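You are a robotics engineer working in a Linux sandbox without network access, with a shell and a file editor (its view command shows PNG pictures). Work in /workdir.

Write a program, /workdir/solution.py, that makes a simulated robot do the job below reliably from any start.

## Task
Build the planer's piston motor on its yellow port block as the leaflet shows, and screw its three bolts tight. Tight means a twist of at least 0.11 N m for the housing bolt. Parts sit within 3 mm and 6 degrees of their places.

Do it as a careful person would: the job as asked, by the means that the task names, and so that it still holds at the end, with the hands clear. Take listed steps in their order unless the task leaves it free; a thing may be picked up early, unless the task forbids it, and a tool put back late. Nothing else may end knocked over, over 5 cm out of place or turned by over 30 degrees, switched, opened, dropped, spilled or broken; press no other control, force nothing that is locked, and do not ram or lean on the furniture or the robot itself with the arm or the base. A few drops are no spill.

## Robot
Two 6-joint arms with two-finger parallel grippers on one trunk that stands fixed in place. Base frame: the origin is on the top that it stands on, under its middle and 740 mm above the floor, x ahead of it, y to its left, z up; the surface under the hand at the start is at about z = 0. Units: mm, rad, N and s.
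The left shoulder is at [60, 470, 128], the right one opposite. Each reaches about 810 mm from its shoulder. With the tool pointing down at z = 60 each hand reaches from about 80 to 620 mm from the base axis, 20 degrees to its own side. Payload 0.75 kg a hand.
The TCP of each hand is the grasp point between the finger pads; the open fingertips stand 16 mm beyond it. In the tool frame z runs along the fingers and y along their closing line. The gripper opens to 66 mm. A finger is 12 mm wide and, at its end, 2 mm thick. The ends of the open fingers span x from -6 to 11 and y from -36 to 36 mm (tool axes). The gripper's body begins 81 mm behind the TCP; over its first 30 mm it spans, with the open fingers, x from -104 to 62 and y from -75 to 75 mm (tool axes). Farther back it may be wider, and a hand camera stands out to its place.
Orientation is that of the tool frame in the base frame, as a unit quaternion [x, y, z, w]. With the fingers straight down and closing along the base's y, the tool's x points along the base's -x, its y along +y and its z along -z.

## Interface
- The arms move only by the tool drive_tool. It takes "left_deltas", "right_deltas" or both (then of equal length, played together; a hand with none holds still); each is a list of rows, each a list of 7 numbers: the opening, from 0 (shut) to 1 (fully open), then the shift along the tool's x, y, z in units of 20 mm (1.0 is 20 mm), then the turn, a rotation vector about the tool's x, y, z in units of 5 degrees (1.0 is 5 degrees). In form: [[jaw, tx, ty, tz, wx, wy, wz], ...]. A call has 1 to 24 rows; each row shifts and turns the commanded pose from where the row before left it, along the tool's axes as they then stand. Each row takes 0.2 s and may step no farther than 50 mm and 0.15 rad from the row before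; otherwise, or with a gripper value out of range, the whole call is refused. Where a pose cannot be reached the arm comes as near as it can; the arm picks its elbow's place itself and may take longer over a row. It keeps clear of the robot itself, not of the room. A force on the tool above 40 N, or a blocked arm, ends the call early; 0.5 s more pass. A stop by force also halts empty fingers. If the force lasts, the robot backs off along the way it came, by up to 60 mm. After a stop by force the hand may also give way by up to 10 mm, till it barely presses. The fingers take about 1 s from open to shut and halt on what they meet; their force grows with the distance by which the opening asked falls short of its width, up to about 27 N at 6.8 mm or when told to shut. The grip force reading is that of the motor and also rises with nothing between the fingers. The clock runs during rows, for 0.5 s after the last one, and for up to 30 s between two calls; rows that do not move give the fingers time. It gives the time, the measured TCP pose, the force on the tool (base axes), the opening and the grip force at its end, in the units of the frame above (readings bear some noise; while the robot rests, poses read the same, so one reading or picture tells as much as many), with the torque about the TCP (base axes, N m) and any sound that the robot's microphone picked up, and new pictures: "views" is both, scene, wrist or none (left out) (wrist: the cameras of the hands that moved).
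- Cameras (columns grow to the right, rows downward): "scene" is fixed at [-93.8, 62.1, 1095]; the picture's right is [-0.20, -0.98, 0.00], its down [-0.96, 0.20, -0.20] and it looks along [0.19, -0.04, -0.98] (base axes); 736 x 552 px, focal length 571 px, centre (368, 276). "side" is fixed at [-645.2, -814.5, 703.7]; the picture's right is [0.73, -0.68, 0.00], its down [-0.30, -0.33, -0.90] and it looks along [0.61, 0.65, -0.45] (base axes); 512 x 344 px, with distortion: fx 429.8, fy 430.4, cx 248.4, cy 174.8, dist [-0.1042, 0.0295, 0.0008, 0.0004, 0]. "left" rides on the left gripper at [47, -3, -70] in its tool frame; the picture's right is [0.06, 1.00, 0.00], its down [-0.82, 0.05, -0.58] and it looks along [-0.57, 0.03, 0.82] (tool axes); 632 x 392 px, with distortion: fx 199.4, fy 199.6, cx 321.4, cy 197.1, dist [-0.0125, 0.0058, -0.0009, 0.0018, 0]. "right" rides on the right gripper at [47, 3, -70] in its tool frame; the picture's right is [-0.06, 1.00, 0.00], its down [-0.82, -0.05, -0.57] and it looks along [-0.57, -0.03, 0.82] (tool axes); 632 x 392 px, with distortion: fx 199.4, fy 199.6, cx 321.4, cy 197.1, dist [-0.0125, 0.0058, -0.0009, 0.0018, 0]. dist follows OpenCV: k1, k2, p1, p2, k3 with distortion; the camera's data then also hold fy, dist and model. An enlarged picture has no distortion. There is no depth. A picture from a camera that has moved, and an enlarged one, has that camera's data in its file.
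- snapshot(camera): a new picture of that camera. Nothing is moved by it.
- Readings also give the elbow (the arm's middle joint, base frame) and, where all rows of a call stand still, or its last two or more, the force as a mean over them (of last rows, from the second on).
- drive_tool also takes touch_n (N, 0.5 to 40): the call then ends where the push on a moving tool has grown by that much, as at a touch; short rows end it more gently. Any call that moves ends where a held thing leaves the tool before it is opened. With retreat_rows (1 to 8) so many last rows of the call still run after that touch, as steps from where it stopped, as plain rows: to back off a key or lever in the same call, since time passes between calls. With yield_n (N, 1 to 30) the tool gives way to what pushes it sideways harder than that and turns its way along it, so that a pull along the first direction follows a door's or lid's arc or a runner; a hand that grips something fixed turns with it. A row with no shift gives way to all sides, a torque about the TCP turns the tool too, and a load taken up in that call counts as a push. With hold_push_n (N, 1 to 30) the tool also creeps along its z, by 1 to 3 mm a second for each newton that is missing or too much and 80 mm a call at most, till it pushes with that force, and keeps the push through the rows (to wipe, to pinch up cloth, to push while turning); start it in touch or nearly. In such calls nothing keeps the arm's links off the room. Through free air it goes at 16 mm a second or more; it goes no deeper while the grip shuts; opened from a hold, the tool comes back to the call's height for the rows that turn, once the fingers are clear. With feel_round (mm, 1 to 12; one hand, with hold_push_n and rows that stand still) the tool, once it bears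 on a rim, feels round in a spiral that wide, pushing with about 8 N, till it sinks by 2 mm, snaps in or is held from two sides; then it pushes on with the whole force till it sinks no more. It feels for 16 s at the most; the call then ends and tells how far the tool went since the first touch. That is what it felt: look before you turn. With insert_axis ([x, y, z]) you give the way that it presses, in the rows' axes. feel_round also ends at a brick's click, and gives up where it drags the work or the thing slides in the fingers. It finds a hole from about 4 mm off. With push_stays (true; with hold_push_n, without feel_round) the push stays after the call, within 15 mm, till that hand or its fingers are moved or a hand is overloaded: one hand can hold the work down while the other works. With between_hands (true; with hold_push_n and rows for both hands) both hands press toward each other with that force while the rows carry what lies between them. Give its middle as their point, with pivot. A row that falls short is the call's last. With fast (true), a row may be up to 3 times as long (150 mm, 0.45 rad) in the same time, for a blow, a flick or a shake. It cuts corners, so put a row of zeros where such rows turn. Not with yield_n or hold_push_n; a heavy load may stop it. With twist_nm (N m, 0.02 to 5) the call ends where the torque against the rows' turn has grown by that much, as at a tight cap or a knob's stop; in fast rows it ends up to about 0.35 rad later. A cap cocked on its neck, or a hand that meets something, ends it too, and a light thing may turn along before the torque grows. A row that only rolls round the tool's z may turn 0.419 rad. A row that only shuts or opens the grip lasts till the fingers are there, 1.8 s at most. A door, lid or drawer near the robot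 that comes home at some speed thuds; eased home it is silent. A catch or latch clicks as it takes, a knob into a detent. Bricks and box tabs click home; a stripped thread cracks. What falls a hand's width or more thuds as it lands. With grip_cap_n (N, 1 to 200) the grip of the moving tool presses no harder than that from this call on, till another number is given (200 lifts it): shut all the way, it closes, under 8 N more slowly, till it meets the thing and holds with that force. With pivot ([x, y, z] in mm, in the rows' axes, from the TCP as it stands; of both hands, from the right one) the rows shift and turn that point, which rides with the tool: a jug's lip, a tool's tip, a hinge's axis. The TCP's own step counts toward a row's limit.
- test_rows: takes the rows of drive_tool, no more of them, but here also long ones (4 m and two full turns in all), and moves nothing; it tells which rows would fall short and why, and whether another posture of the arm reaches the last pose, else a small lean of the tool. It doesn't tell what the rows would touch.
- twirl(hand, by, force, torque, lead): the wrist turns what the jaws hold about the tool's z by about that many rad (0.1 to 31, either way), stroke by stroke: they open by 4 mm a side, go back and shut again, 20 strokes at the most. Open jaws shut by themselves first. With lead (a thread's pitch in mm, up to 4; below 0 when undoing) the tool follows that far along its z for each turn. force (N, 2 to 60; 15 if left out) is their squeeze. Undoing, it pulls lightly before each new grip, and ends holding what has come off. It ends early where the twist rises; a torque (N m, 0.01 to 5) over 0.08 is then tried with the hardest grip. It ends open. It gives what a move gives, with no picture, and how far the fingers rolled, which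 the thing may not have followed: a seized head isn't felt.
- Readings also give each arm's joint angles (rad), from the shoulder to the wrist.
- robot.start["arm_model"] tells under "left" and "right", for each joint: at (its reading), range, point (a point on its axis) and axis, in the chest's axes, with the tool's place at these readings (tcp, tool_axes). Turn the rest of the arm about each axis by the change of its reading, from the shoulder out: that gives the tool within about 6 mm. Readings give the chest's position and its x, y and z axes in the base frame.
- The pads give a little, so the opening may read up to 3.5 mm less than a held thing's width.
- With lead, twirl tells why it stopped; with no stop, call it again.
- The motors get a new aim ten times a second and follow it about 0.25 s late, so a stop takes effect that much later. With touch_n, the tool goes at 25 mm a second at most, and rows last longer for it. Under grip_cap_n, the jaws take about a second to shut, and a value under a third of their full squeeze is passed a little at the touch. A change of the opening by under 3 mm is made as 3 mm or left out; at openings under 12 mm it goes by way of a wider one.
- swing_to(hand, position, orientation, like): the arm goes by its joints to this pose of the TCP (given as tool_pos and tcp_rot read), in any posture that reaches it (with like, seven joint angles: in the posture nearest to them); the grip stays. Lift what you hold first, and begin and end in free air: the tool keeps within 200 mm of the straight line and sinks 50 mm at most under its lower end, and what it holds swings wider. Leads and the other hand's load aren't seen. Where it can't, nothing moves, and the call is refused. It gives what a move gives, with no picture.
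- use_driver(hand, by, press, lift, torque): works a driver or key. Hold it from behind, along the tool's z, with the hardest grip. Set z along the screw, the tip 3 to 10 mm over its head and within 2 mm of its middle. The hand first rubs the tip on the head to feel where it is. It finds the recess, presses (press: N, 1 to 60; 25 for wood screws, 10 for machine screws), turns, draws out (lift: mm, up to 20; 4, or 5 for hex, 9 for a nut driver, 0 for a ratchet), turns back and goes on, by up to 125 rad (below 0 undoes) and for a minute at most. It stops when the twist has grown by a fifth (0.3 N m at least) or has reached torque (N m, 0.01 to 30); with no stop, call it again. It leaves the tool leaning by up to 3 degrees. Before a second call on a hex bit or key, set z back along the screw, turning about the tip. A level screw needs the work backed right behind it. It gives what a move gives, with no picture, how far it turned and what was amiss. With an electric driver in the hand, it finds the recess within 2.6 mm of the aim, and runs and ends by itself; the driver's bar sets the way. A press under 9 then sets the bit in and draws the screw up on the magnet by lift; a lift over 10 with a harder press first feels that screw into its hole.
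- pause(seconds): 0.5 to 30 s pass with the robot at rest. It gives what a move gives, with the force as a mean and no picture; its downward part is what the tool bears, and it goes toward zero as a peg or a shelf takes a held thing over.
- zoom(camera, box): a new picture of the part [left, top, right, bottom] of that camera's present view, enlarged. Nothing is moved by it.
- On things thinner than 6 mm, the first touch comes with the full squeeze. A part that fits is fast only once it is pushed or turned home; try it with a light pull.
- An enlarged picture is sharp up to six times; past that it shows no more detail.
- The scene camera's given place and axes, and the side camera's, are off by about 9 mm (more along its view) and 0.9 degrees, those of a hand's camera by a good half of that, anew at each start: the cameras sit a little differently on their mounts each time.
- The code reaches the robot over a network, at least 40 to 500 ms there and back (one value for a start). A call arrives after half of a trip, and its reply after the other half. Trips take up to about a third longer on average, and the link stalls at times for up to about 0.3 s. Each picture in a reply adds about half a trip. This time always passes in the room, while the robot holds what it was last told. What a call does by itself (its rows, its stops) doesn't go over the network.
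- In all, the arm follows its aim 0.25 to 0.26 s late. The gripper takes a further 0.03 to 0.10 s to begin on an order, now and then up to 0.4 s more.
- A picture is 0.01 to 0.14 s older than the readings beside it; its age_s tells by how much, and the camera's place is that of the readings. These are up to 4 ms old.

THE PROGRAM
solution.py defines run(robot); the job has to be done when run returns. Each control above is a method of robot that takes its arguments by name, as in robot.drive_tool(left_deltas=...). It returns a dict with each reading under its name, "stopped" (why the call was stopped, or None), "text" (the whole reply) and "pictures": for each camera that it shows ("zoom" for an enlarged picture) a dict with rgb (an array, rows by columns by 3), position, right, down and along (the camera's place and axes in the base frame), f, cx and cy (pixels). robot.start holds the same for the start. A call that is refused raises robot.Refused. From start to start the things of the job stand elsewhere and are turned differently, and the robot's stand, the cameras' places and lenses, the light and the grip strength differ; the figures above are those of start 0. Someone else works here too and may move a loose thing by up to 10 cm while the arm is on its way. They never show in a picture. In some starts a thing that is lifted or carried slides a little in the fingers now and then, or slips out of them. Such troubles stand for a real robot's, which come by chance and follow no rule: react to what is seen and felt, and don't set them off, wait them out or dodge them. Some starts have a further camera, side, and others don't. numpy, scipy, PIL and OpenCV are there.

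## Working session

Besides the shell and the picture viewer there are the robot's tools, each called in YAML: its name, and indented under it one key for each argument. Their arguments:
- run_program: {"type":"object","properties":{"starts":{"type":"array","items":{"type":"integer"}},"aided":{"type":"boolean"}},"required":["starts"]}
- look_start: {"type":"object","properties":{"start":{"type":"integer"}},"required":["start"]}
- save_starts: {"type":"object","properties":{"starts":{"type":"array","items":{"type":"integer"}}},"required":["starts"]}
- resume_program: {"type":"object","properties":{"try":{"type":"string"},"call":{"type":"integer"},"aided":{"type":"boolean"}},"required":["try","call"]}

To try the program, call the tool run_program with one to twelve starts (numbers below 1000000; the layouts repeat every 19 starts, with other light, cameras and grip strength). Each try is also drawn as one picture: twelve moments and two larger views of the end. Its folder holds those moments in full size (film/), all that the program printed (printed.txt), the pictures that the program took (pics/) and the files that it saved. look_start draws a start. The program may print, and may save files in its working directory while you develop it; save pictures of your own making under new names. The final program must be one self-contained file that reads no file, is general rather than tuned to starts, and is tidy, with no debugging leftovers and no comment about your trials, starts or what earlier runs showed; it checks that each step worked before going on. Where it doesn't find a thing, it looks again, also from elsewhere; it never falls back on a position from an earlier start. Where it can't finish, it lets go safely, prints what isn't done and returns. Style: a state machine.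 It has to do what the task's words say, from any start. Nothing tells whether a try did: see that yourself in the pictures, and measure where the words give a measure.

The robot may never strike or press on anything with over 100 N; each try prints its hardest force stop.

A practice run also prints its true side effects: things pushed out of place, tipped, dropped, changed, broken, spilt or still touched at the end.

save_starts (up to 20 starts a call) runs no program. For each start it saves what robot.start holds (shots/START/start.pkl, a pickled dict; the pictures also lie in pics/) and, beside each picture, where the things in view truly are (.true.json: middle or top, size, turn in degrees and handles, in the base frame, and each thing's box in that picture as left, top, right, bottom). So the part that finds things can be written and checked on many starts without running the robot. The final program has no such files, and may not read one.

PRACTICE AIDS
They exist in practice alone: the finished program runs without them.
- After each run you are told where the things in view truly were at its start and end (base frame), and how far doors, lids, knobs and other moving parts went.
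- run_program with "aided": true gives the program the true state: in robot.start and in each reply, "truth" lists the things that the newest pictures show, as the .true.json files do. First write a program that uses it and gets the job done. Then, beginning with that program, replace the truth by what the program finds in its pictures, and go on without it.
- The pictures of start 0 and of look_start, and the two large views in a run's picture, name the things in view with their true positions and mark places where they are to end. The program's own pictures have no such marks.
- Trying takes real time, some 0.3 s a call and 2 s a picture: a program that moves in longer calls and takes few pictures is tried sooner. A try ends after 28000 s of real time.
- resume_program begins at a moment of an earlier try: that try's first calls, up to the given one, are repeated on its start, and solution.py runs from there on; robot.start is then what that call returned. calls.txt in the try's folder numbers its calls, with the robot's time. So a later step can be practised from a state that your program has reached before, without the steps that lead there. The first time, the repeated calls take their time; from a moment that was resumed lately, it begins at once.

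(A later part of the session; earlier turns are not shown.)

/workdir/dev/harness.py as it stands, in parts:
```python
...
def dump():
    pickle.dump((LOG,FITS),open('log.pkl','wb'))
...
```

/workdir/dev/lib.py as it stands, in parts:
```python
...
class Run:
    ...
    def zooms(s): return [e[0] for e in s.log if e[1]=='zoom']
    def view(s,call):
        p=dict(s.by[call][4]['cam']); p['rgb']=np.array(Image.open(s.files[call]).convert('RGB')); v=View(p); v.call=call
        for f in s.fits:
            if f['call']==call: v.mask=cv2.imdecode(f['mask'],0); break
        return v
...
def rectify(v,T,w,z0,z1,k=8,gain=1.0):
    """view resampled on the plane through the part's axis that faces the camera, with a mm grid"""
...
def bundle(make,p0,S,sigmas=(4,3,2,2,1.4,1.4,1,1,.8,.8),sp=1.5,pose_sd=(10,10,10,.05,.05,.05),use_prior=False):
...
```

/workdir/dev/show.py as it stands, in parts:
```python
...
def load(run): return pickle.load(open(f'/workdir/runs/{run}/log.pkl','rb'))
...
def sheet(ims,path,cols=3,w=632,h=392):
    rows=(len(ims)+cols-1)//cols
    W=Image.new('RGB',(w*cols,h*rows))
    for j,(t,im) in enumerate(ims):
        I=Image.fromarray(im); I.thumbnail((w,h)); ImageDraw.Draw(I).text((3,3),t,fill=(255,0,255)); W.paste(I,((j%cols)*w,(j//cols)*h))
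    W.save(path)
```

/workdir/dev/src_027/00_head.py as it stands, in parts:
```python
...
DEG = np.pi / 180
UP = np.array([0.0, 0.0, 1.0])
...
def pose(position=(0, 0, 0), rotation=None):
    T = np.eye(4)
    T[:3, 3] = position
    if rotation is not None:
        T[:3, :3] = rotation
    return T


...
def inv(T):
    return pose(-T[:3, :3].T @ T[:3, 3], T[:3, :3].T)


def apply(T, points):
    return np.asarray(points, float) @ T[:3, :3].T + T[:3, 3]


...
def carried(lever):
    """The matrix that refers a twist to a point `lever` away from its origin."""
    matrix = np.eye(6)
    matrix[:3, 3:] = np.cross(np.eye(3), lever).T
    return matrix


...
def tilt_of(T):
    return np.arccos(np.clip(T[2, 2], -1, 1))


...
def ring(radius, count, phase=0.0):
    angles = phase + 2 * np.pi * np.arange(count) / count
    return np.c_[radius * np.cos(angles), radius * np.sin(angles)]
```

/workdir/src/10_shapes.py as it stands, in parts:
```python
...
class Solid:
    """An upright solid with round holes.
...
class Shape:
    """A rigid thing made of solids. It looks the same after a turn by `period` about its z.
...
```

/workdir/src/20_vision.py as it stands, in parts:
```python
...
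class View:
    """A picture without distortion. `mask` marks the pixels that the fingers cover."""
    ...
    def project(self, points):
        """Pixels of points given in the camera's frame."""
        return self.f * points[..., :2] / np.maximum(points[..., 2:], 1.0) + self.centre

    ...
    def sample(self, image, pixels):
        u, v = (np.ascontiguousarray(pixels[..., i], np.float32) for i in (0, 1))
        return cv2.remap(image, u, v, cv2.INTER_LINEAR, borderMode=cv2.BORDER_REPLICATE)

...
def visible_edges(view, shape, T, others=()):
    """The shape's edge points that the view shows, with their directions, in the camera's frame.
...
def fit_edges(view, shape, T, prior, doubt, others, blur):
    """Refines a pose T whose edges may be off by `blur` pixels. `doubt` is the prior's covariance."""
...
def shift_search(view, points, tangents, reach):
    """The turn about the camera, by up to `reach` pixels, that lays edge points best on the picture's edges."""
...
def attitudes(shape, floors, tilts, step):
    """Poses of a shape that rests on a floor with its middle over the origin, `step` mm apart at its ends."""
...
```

```bash
cd /workdir/dev; cat show.py; cat > f1.py <<'E'
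from lib import *
D=pickle.load(open('fallen.pkl','rb'))
W=[d for d in D if d['pic']['f']<450]
print(len(W))
items=[]
for d in W:
    v=View(d['pic']); p=v.project(apply(inv(d['cam']),[d['middle']]))[0].astype(int)
    a=np.maximum(p-50,0); im=v.rgb[a[1]:a[1]+100,a[0]:a[0]+100]
    items.append(('%d:%d f%d'%(d['start'],d['call'],v.f),cv2.resize(im,None,fx=1.8,fy=1.8,interpolation=cv2.INTER_CUBIC)))
sheet(items,'/workdir/pics/c1.png',8,180,180)
E
python3 f1.py
```

```text
import pickle,sys,numpy as np
from PIL import Image, ImageDraw
def load(run): return pickle.load(open(f'/workdir/runs/{run}/log.pkl','rb'))
def pics(log):
    out=[]
    for i,(n,tag,k,o) in enumerate(log):
        for c,p in (o.get('pictures') or {}).items(): out.append((i,tag,k.get('camera',c),p))
    return out
def sheet(ims,path,cols=3,w=632,h=392):
    rows=(len(ims)+cols-1)//cols
    W=Image.new('RGB',(w*cols,h*rows))
    for j,(t,im) in enumerate(ims):
        I=Image.fromarray(im); I.thumbnail((w,h)); ImageDraw.Draw(I).text((3,3),t,fill=(255,0,255)); W.paste(I,((j%cols)*w,(j//cols)*h))
    W.save(path)
39
```

View /workdir/pics/c1.png

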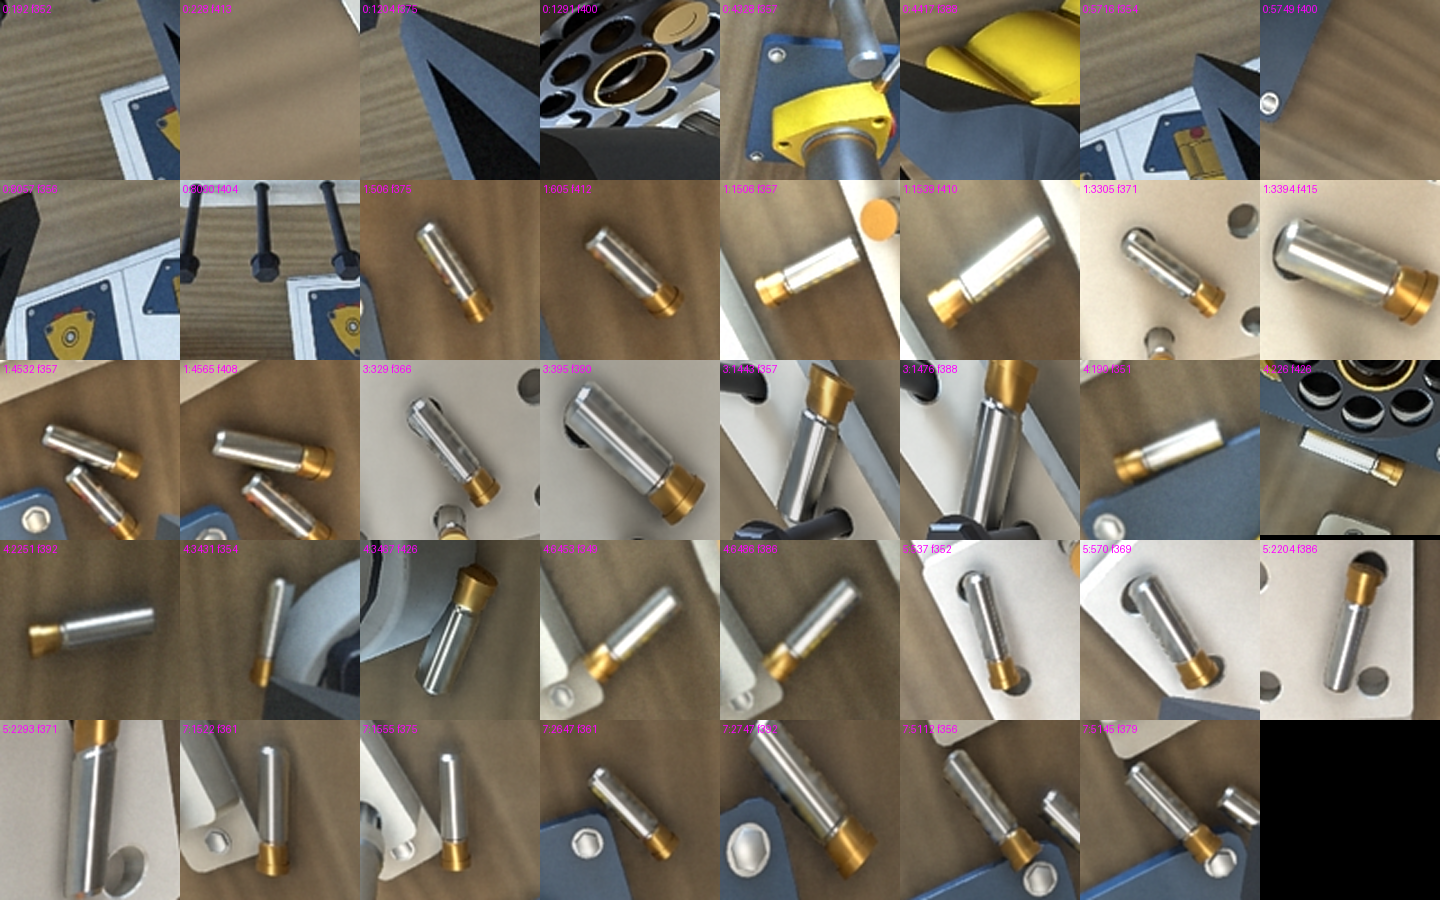

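```bash
cd /workdir/dev; cat > f2.py <<'E'
from lib import *
D=[d for d in pickle.load(open('fallen.pkl','rb')) if d['start']!=0]
pickle.dump(D,open('fallen.pkl','wb'))
W=[d for d in D if d['pic']['f']>=450]
print(len(W))
items=[]
for d in W[:40:2]:
    v=View(d['pic']); p=v.project(apply(inv(d['cam']),[d['middle']]))[0].astype(int)
    a=np.maximum(p-110,0); im=v.rgb[a[1]:a[1]+220,a[0]:a[0]+220]
    items.append(('%d:%d f%d'%(d['start'],d['call'],v.f),cv2.resize(im,None,fx=1.3,fy=1.3,interpolation=cv2.INTER_CUBIC)))
sheet(items,'/workdir/pics/c1.png',5,286,286)
E
python3 f2.py; cd ..; python3 -c "
from PIL import Image
a=Image.open('start0/pics/000_scene.png'); print(a.size)"
```

```text
44
(736, 552)
```

View /workdir/pics/c1.png

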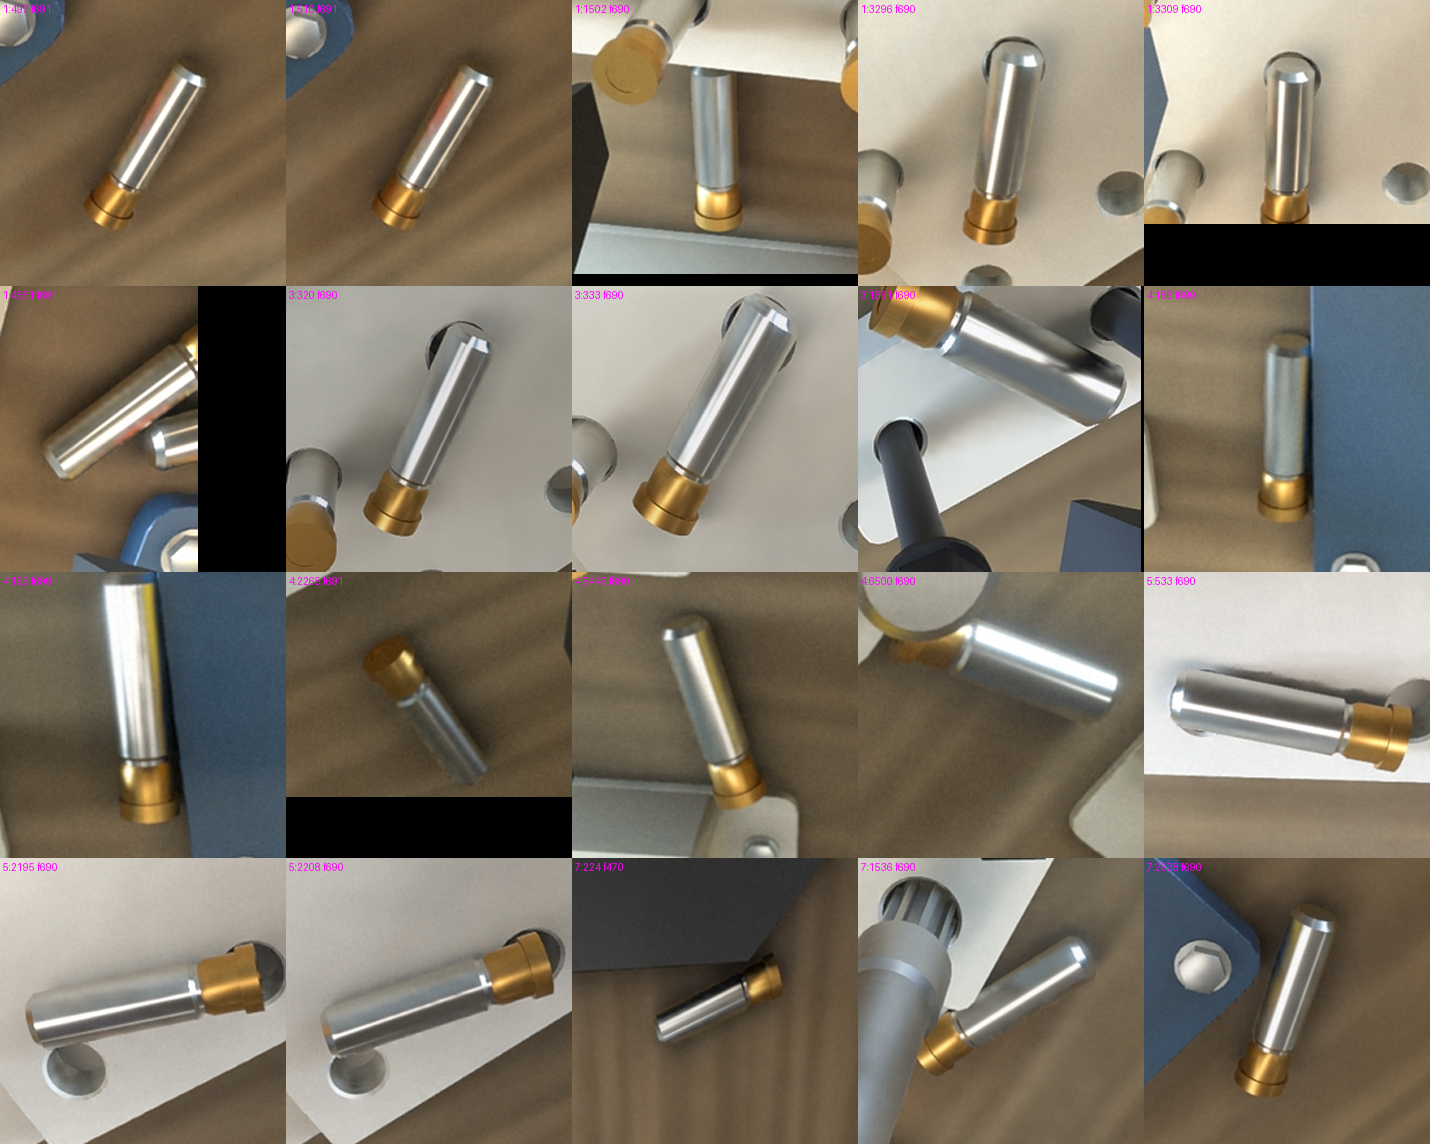

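```bash
cd /workdir/dev; cat > f3.py <<'E'
from lib import *
items=[]
for n in (28,30,33,35):
    r=Run('027_start%d'%n); z=r.zooms()
    items.append(('%d'%n,r.view(z[0]).rgb))
sheet(items,'/workdir/pics/c2.png',2,736,552)
E
python3 f3.py
```

```text
(no output)
```

View /workdir/pics/c2.png

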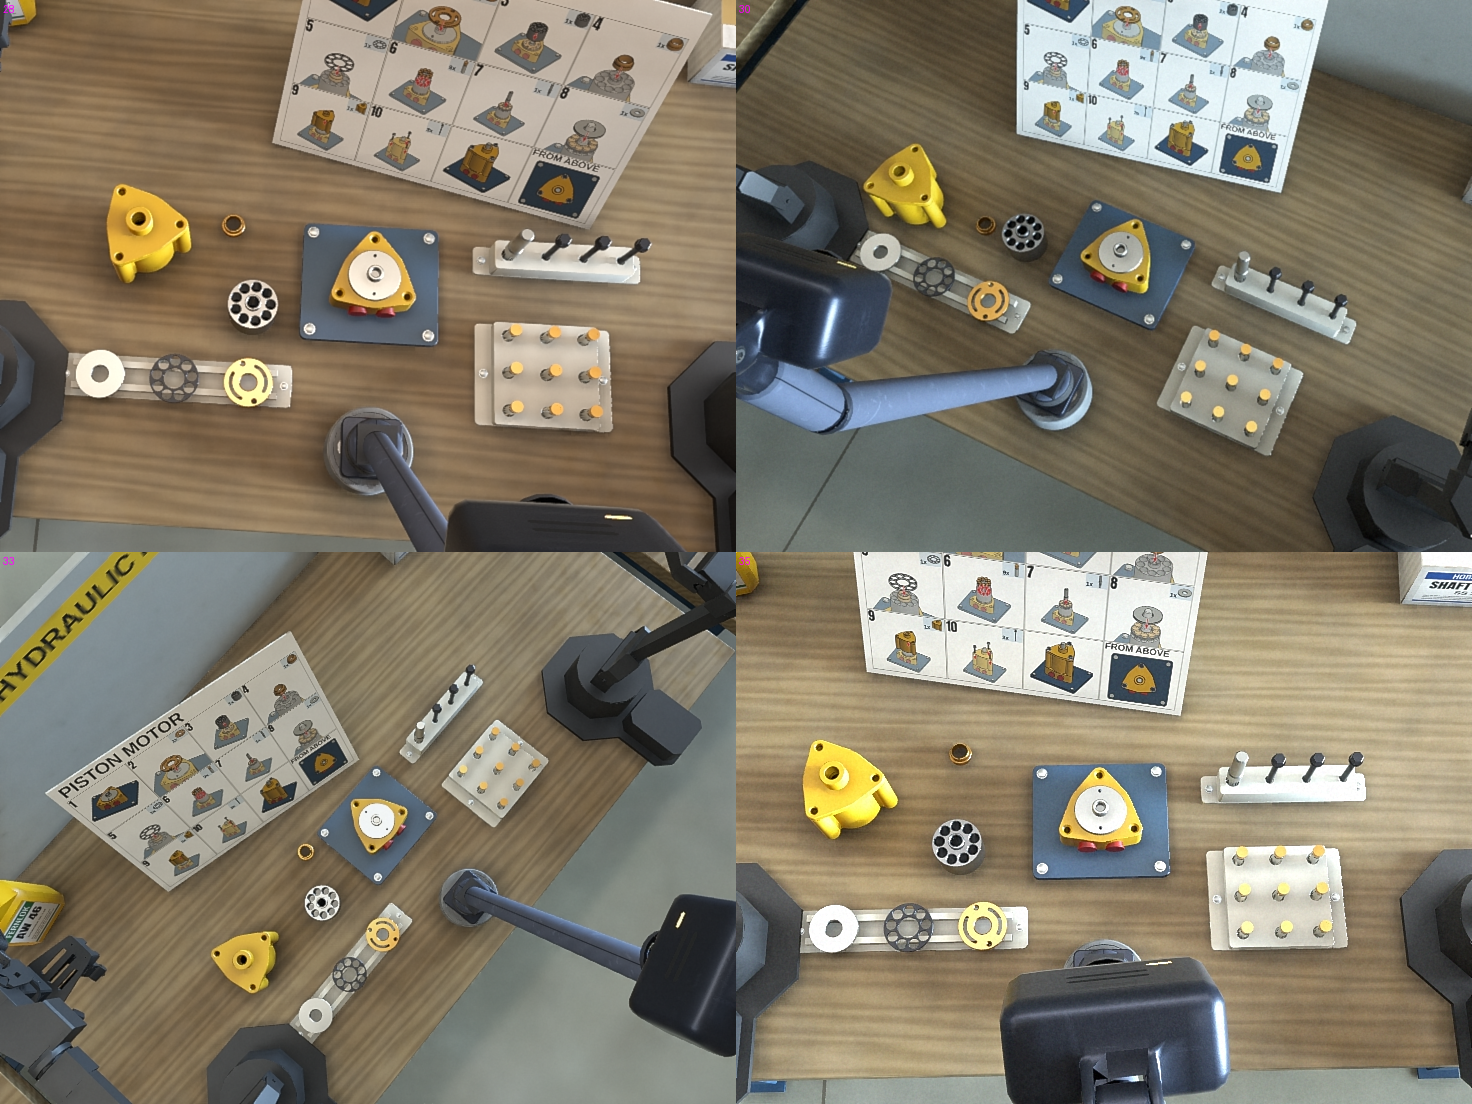

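```bash
cd /workdir/dev; cat > f4.py <<'E'
from lib import *
cv2.setNumThreads(1)
D=pickle.load(open('fallen.pkl','rb'))
def make(fr=4.6,fz=1.6,r=6.0,z1=34.6,nr=5.2,z2=35.4,z3=36.3,sr=5.9,z4=39,z5=45,hr=7,top=49):
    return Shape('piston',[Solid([(fr,0),(r,fz),(r,z1),(nr,z2),(nr,z3,False),(sr,z4,False),(sr,z5,False),(hr,z5),(hr,top)],spacing=0.5)])
sh=make(); S=[]
for d in D:
    v=View(d['pic']); v.mask=d['mask']; best=None; t=time.time()
    for T in attitudes(sh,[0],[np.pi/2],2.0):
        T=pose(d['middle']-apply(T,sh.middle))@T; C=inv(d['cam'])@T
        P,Tn=visible_edges(v,sh,C)
        if len(P)<60: continue
        turn=shift_search(v,P,Tn,5*v.f/C[2,3]); C1=pose(turn@C[:3,3],C[:3,:3])
        lever=carried(C[:3,:3]@-sh.middle); doubt=lever@np.diag(np.square([3,3,4,.1,.1,.1]))@lever.T
        f=fit_edges(v,sh,C1,C,doubt,(),2)
        if best is None or f.merit>best.merit: best=f
    if best is None: d['T']=None; continue
    d['T']=best.T; W=d['cam']@best.T
    print(d['start'],d['call'],int(v.f),'sup %.2f n %d'%(best.support,best.count),apply(W,sh.middle)-d['middle'],'tilt %.0f az %.0f'%(tilt_of(W)/DEG,np.arctan2(W[1,2],W[0,2])/DEG),flush=True)
pickle.dump(D,open('fallen.pkl','wb'))
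E
time python3 f4.py
```

```text
1 506 375 sup 0.27 n 450 [-4.06 -0.58 -0.3 ] tilt 87 az 114
1 605 412 sup 0.24 n 450 [-3.3  -1.76  0.59] tilt 96 az -66
1 497 691 sup 0.29 n 450 [-1.35  0.37 -1.88] tilt 88 az 113
1 502 691 sup 0.35 n 448 [-0.42 -0.54  0.31] tilt 91 az 113
1 510 691 sup 0.29 n 451 [-1.41 -0.3  -1.25] tilt 88 az 113
1 1506 357 sup 0.48 n 453 [-0.92  0.01 -4.28] tilt 98 az -178
1 1539 410 sup 0.43 n 450 [ 0.61  0.14 -4.54] tilt 85 az 4
1 1487 691 sup 0.49 n 448 [ 1.72 -0.21 -2.71] tilt 88 az 4
1 1502 690 sup 0.50 n 450 [ 1.49 -0.18 -2.68] tilt 88 az 4
1 1553 690 sup 0.41 n 453 [-0.46  0.4  -1.3 ] tilt 91 az 5
1 3305 371 sup 0.36 n 451 [-2.79 -1.   -0.5 ] tilt 87 az 133
1 3394 415 sup 0.36 n 450 [-1.73  0.7  -3.41] tilt 87 az 132
1 3296 690 sup 0.40 n 449 [-0.69  0.17 -0.29] tilt 88 az 132
1 3301 690 sup 0.35 n 448 [ 1.36  0.5  -2.33] tilt 95 az 129
1 3309 690 sup 0.49 n 374 [-0.76  0.72 -0.33] tilt 88 az 132
1 4532 357 sup 0.29 n 453 [-0.84  0.96 -2.25] tilt 87 az 145
1 4565 408 sup 0.34 n 451 [-1.26  3.47 -4.9 ] tilt 93 az 136
1 4523 690 sup 0.40 n 341 [-1.79  0.65 -0.53] tilt 84 az 139
1 4551 691 sup 0.45 n 254 [ 0.52  0.61 -2.15] tilt 85 az 140
1 4556 691 sup 0.29 n 451 [-0.74  0.05 -1.66] tilt 88 az 139
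3 329 366 sup 0.33 n 452 [-2.63  0.11 -2.89] tilt 86 az 118
3 395 390 sup 0.41 n 451 [-0.96  0.82 -2.53] tilt 86 az 116
3 320 690 sup 0.42 n 446 [-0.2   0.41 -0.17] tilt 88 az 117
3 325 690 sup 0.42 n 423 [ 0.56  0.23 -0.51] tilt 92 az 115
3 333 690 sup 0.36 n 448 [ 0.16  0.4  -0.41] tilt 88 az 117
3 1443 357 sup 0.41 n 456 [ 0.57 -0.02 -2.57] tilt 92 az -145
3 1476 388 sup 0.38 n 454 [-0.1  -0.31 -3.01] tilt 90 az -145
3 1546 691 sup 0.32 n 363 [-1.49  2.91 -3.36] tilt 91 az -146
3 1551 690 sup 0.45 n 374 [ 0.05  0.68 -2.96] tilt 92 az -145
3 1556 690 sup 0.26 n 436 [-1.6   1.79 -1.78] tilt 95 az -146
4 190 351 sup 0.37 n 449 [ 1.12  0.9  -0.11] tilt 77 az -3
4 226 426 sup 0.42 n 426 [ 0.2  -2.46 -2.57] tilt 86 az -2
4 186 690 sup 0.37 n 449 [ 0.74 -0.27 -1.47] tilt 88 az -4
4 194 690 sup 0.26 n 451 [-0.06  0.56  1.54] tilt 88 az -3
4 199 690 sup 0.37 n 400 [-0.04  0.02 -0.3 ] tilt 87 az -2
4 2251 392 sup 0.26 n 456 [ 0.08  1.47 -0.65] tilt 90 az 4
4 2242 691 sup 0.26 n 425 [-2.88  0.94 -4.43] tilt 90 az 5
4 2265 691 sup 0.24 n 443 [-2.43  1.34 -3.48] tilt 91 az 3
4 2284 517 sup 0.29 n 455 [0.21 1.19 0.79] tilt 89 az 5
4 3431 354 sup 0.25 n 371 [-4.31  1.49  1.05] tilt 92 az -107
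4 3467 426 sup 0.27 n 451 [ 1.67 -1.21 -3.69] tilt 89 az -101
4 6453 349 sup 0.28 n 449 [ 2.57 -1.16 -1.33] tilt 85 az 16
4 6486 386 sup 0.26 n 449 [ 0.95  1.04 -1.94] tilt 86 az 16
4 6449 690 sup 0.42 n 449 [ 0.23 -0.83 -1.46] tilt 88 az 16
4 6472 690 sup 0.54 n 195 [ 2.68 -0.83 -5.29] tilt 93 az -164
4 6500 690 sup 0.24 n 456 [-1.44 -0.2  -1.98] tilt 91 az 16
5 537 352 sup 0.37 n 451 [ 0.44 -0.84  0.25] tilt 88 az 82
5 570 369 sup 0.37 n 435 [-0.13  1.77 -3.34] tilt 87 az 82
5 528 690 sup 0.35 n 447 [-0.38 -0.12  0.29] tilt 88 az 81
5 533 690 sup 0.47 n 446 [0.08 0.   0.57] tilt 89 az 81
5 546 690 sup 0.54 n 362 [ 0.96 -0.77 -1.65] tilt 89 az 81
5 2204 386 sup 0.37 n 454 [ 0.52 -1.44  0.87] tilt 101 az -109
5 2293 371 sup 0.41 n 292 [-1.04  0.14 -2.6 ] tilt 90 az -107
5 2195 690 sup 0.38 n 452 [ 0.25 -0.49 -0.11] tilt 92 az -108
5 2200 690 sup 0.50 n 453 [ 0.86 -0.12 -0.31] tilt 91 az -107
5 2208 690 sup 0.38 n 421 [ 0.1  -0.65 -0.14] tilt 89 az -106
5 5179 468 sup 0.25 n 425 [-0.35  0.08 -1.34] tilt 90 az 135
7 224 470 sup 0.27 n 421 [-0.92  3.72 -0.28] tilt 89 az -161
7 1522 361 sup 0.27 n 451 [-2.4   2.71 -3.79] tilt 89 az 63
7 1555 375 sup 0.25 n 451 [ 4.26 -1.13  1.15] tilt 90 az 62
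7 1531 690 sup 0.45 n 275 [ 0.89 -0.01 -0.94] tilt 91 az 60
7 1536 690 sup 0.27 n 449 [ 2.88 -0.24 -1.45] tilt 84 az 60
7 1541 690 sup 0.38 n 447 [-0.47  0.26  0.79] tilt 90 az 62
7 2647 361 sup 0.28 n 451 [-2.81 -0.53  1.48] tilt 90 az 119
7 2747 392 sup 0.28 n 341 [-3.89 -1.35  2.54] tilt 87 az 117
7 2638 690 sup 0.34 n 450 [-0.18  0.86 -1.26] tilt 88 az 118
7 2643 690 sup 0.37 n 423 [ 0.41 -0.1  -0.79] tilt 92 az 116
7 2651 690 sup 0.33 n 450 [-0.07  0.23 -1.  ] tilt 88 az 118
7 5112 356 sup 0.29 n 453 [-1.01 -2.67 -4.87] tilt 93 az -89
7 5145 379 sup 0.35 n 451 [-0.29  1.23 -4.08] tilt 86 az 107
7 5103 690 sup 0.41 n 448 [ 0.52 -0.91  0.77] tilt 82 az 111
7 5108 690 sup 0.46 n 235 [-4.41 -1.4  -4.45] tilt 91 az 106
7 5126 690 sup 0.34 n 423 [-0.18 -0.54 -1.92] tilt 83 az 110
real	4m27.035s
user	4m6.803s
sys	0m17.475s
```

```bash
cd /workdir/dev; cat > f5.py <<'E'
from lib import *
cv2.setNumThreads(1)
D=pickle.load(open('fallen.pkl','rb'))
use={(1,502),(1,1502),(1,3296),(1,3309),(3,320),(3,325),(3,333),(3,1551),(4,186),(4,199),(4,6449),(5,528),(5,533),(5,546),(5,2195),(5,2200),(5,2208),(7,1531),(7,1541),(7,2638),(7,2643),(7,2651)}
def make(fr=4.6,fz=1.6,r=6.0,z1=34.6,nr=5.2,z2=35.4,mr=5.0,z3=36.3,sr=5.9,z4=39,tr=5.9,z5=45):
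    return Shape('piston',[Solid([(fr,0),(r,fz),(r,z1),(nr,z2),(mr,z3),(sr,z4,False),(sr,z5,False),(7,z5),(7,49)],spacing=0.5)])
S=[]
for d in D:
    if (d['start'],d['call']) in use:
        v=View(d['pic']); v.mask=d['mask']; S.append([v,d['T'].copy(),[],'%d:%d'%(d['start'],d['call'])])
sh,p=bundle(make,dict(fr=4.6,fz=1.6,r=6.0,z1=34.6,nr=5.2,z2=35.4,mr=5.2,z3=36.3,sr=5.9,z5=45),S,sigmas=(2,2,1.4,1.4,1,1,.8,.8),sp=0.7)
ims=[]
for s in [S[i] for i in (2,5,11,12,15,19)]:
    im,_,_=rectify(s[0],s[1],11,-4,53,k=11); ims.append(im)
Image.fromarray(np.hstack(ims)).save('/workdir/pics/c1.png')
E
python3 f5.py
```

```text
fr=4.39(0.10) fz=1.84(0.06) r=5.84(0.02) z1=35.06(0.05) nr=5.00(0.09) z2=36.01(0.06) mr=5.10(0.07) z3=37.09(0.05) sr=5.81(0.03) z5=45.34(0.05)
 support [0.31 0.5  0.42 0.46 0.43 0.46 0.38 0.5  0.39 0.39 0.44 0.36 0.46 0.52 0.38 0.47 0.41 0.42 0.36 0.36 0.39 0.32]
```

View /workdir/pics/c1.png

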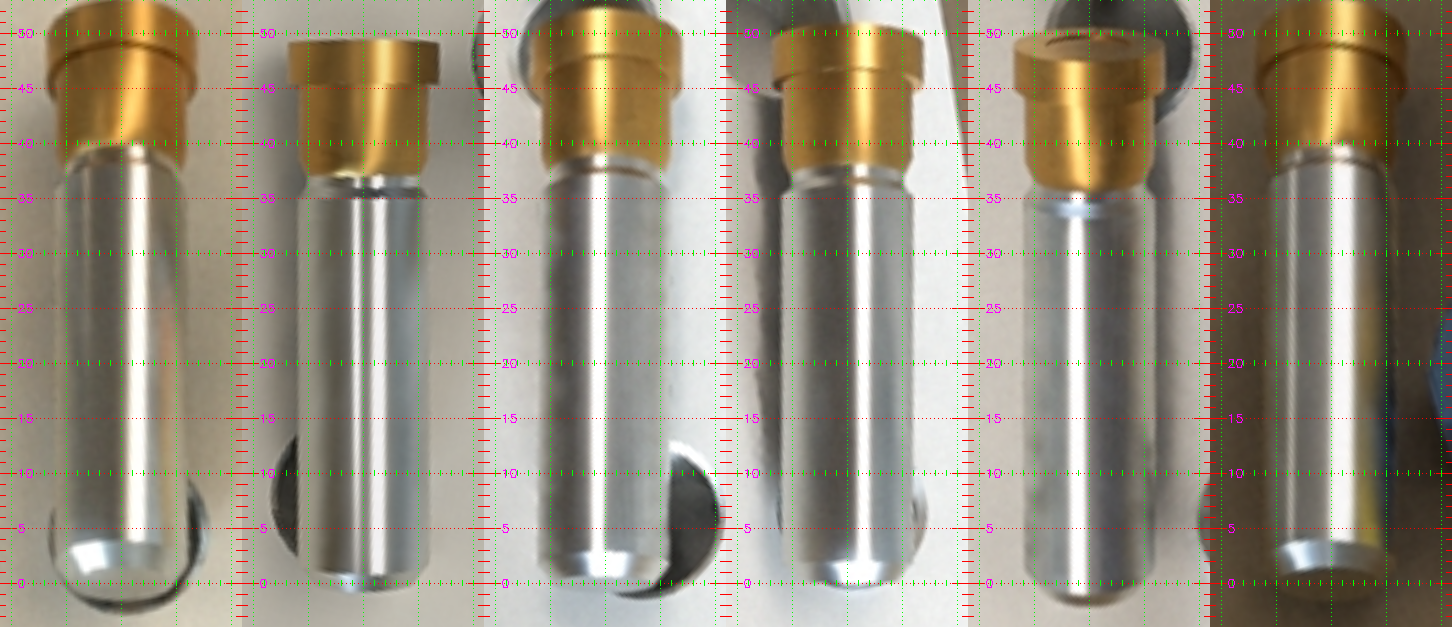

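```bash
cd /workdir/dev; cat > f6.py <<'E'
from lib import *
cv2.setNumThreads(1)
D=pickle.load(open('fallen.pkl','rb'))
items=[]
for d in D:
    if d['pic']['f']>450 or d['T'] is None: continue
    v=View(d['pic']); L=np.log(v.rgb.astype('f4')+10); W=L[...,0]-L[...,2]
    T=d['T']; out=[]
    for z in (43,6,22):
        c=apply(T,UP*z); P=c+np.c_[np.r_[ring(1.5,6),ring(3.5,8)],np.zeros(14)]; Q=c+np.c_[ring(13,16),np.zeros(16)]
        out+= [np.median(v.sample(W,v.project(P)[None])),np.median(v.sample(W,v.project(Q)[None]))]
    print(d['start'],d['call'],np.array(out))
    if d['call'] in(506,3305,329,2251,537,1522):
        items+=[('',v.rgb),('',cv2.applyColorMap(np.clip(W*160+30,0,255).astype('u1'),cv2.COLORMAP_JET)[...,::-1].copy())]
sheet(items,'/workdir/pics/c1.png',4,420,262)
E
python3 f6.py
```

```text
1 506 [0.93 0.5  0.18 0.48 0.23 0.49]
1 605 [0.17 0.51 0.99 0.51 0.22 0.52]
1 1506 [0.02 0.29 0.33 0.3  0.02 0.29]
1 1539 [0.72 0.27 0.11 0.19 0.01 0.18]
1 3305 [0.89 0.23 0.18 0.19 0.19 0.24]
1 3394 [0.91 0.23 0.03 0.17 0.13 0.23]
1 4532 [0.91 0.48 0.16 0.5  0.15 0.41]
1 4565 [0.88 0.5  0.14 0.5  0.14 0.46]
3 329 [0.92 0.09 0.07 0.08 0.1  0.1 ]
3 395 [0.89 0.09 0.02 0.06 0.02 0.1 ]
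3 1443 [ 0.76 -0.01  0.01  0.03  0.02  0.05]
3 1476 [0.88 0.11 0.01 0.03 0.05 0.03]
4 190 [0.86 0.17 0.01 0.07 0.03 0.05]
4 226 [ 0.76  0.12  0.04 -0.01  0.01 -0.02]
4 2251 [0.86 0.37 0.07 0.33 0.03 0.24]
4 3431 [-0.07  0.2   0.08 -0.03 -0.13 -0.07]
4 3467 [ 0.17  0.26  0.76  0.22 -0.    0.26]
4 6453 [ 0.66  0.13 -0.    0.31  0.    0.3 ]
4 6486 [0.75 0.18 0.02 0.32 0.02 0.26]
5 537 [0.76 0.05 0.01 0.   0.03 0.02]
5 570 [0.71 0.06 0.   0.   0.02 0.03]
5 2204 [0.83 0.08 0.02 0.09 0.02 0.09]
5 2293 [0.82 0.09 0.02 0.09 0.01 0.08]
7 1522 [0.99 0.4  0.23 0.29 0.27 0.27]
7 1555 [0.77 0.37 0.09 0.23 0.15 0.11]
7 2647 [0.9  0.38 0.12 0.38 0.12 0.33]
7 2747 [0.86 0.4  0.18 0.34 0.33 0.35]
7 5112 [0.43 0.21 0.77 0.17 0.06 0.36]
7 5145 [0.88 0.04 0.05 0.33 0.07 0.34]
```

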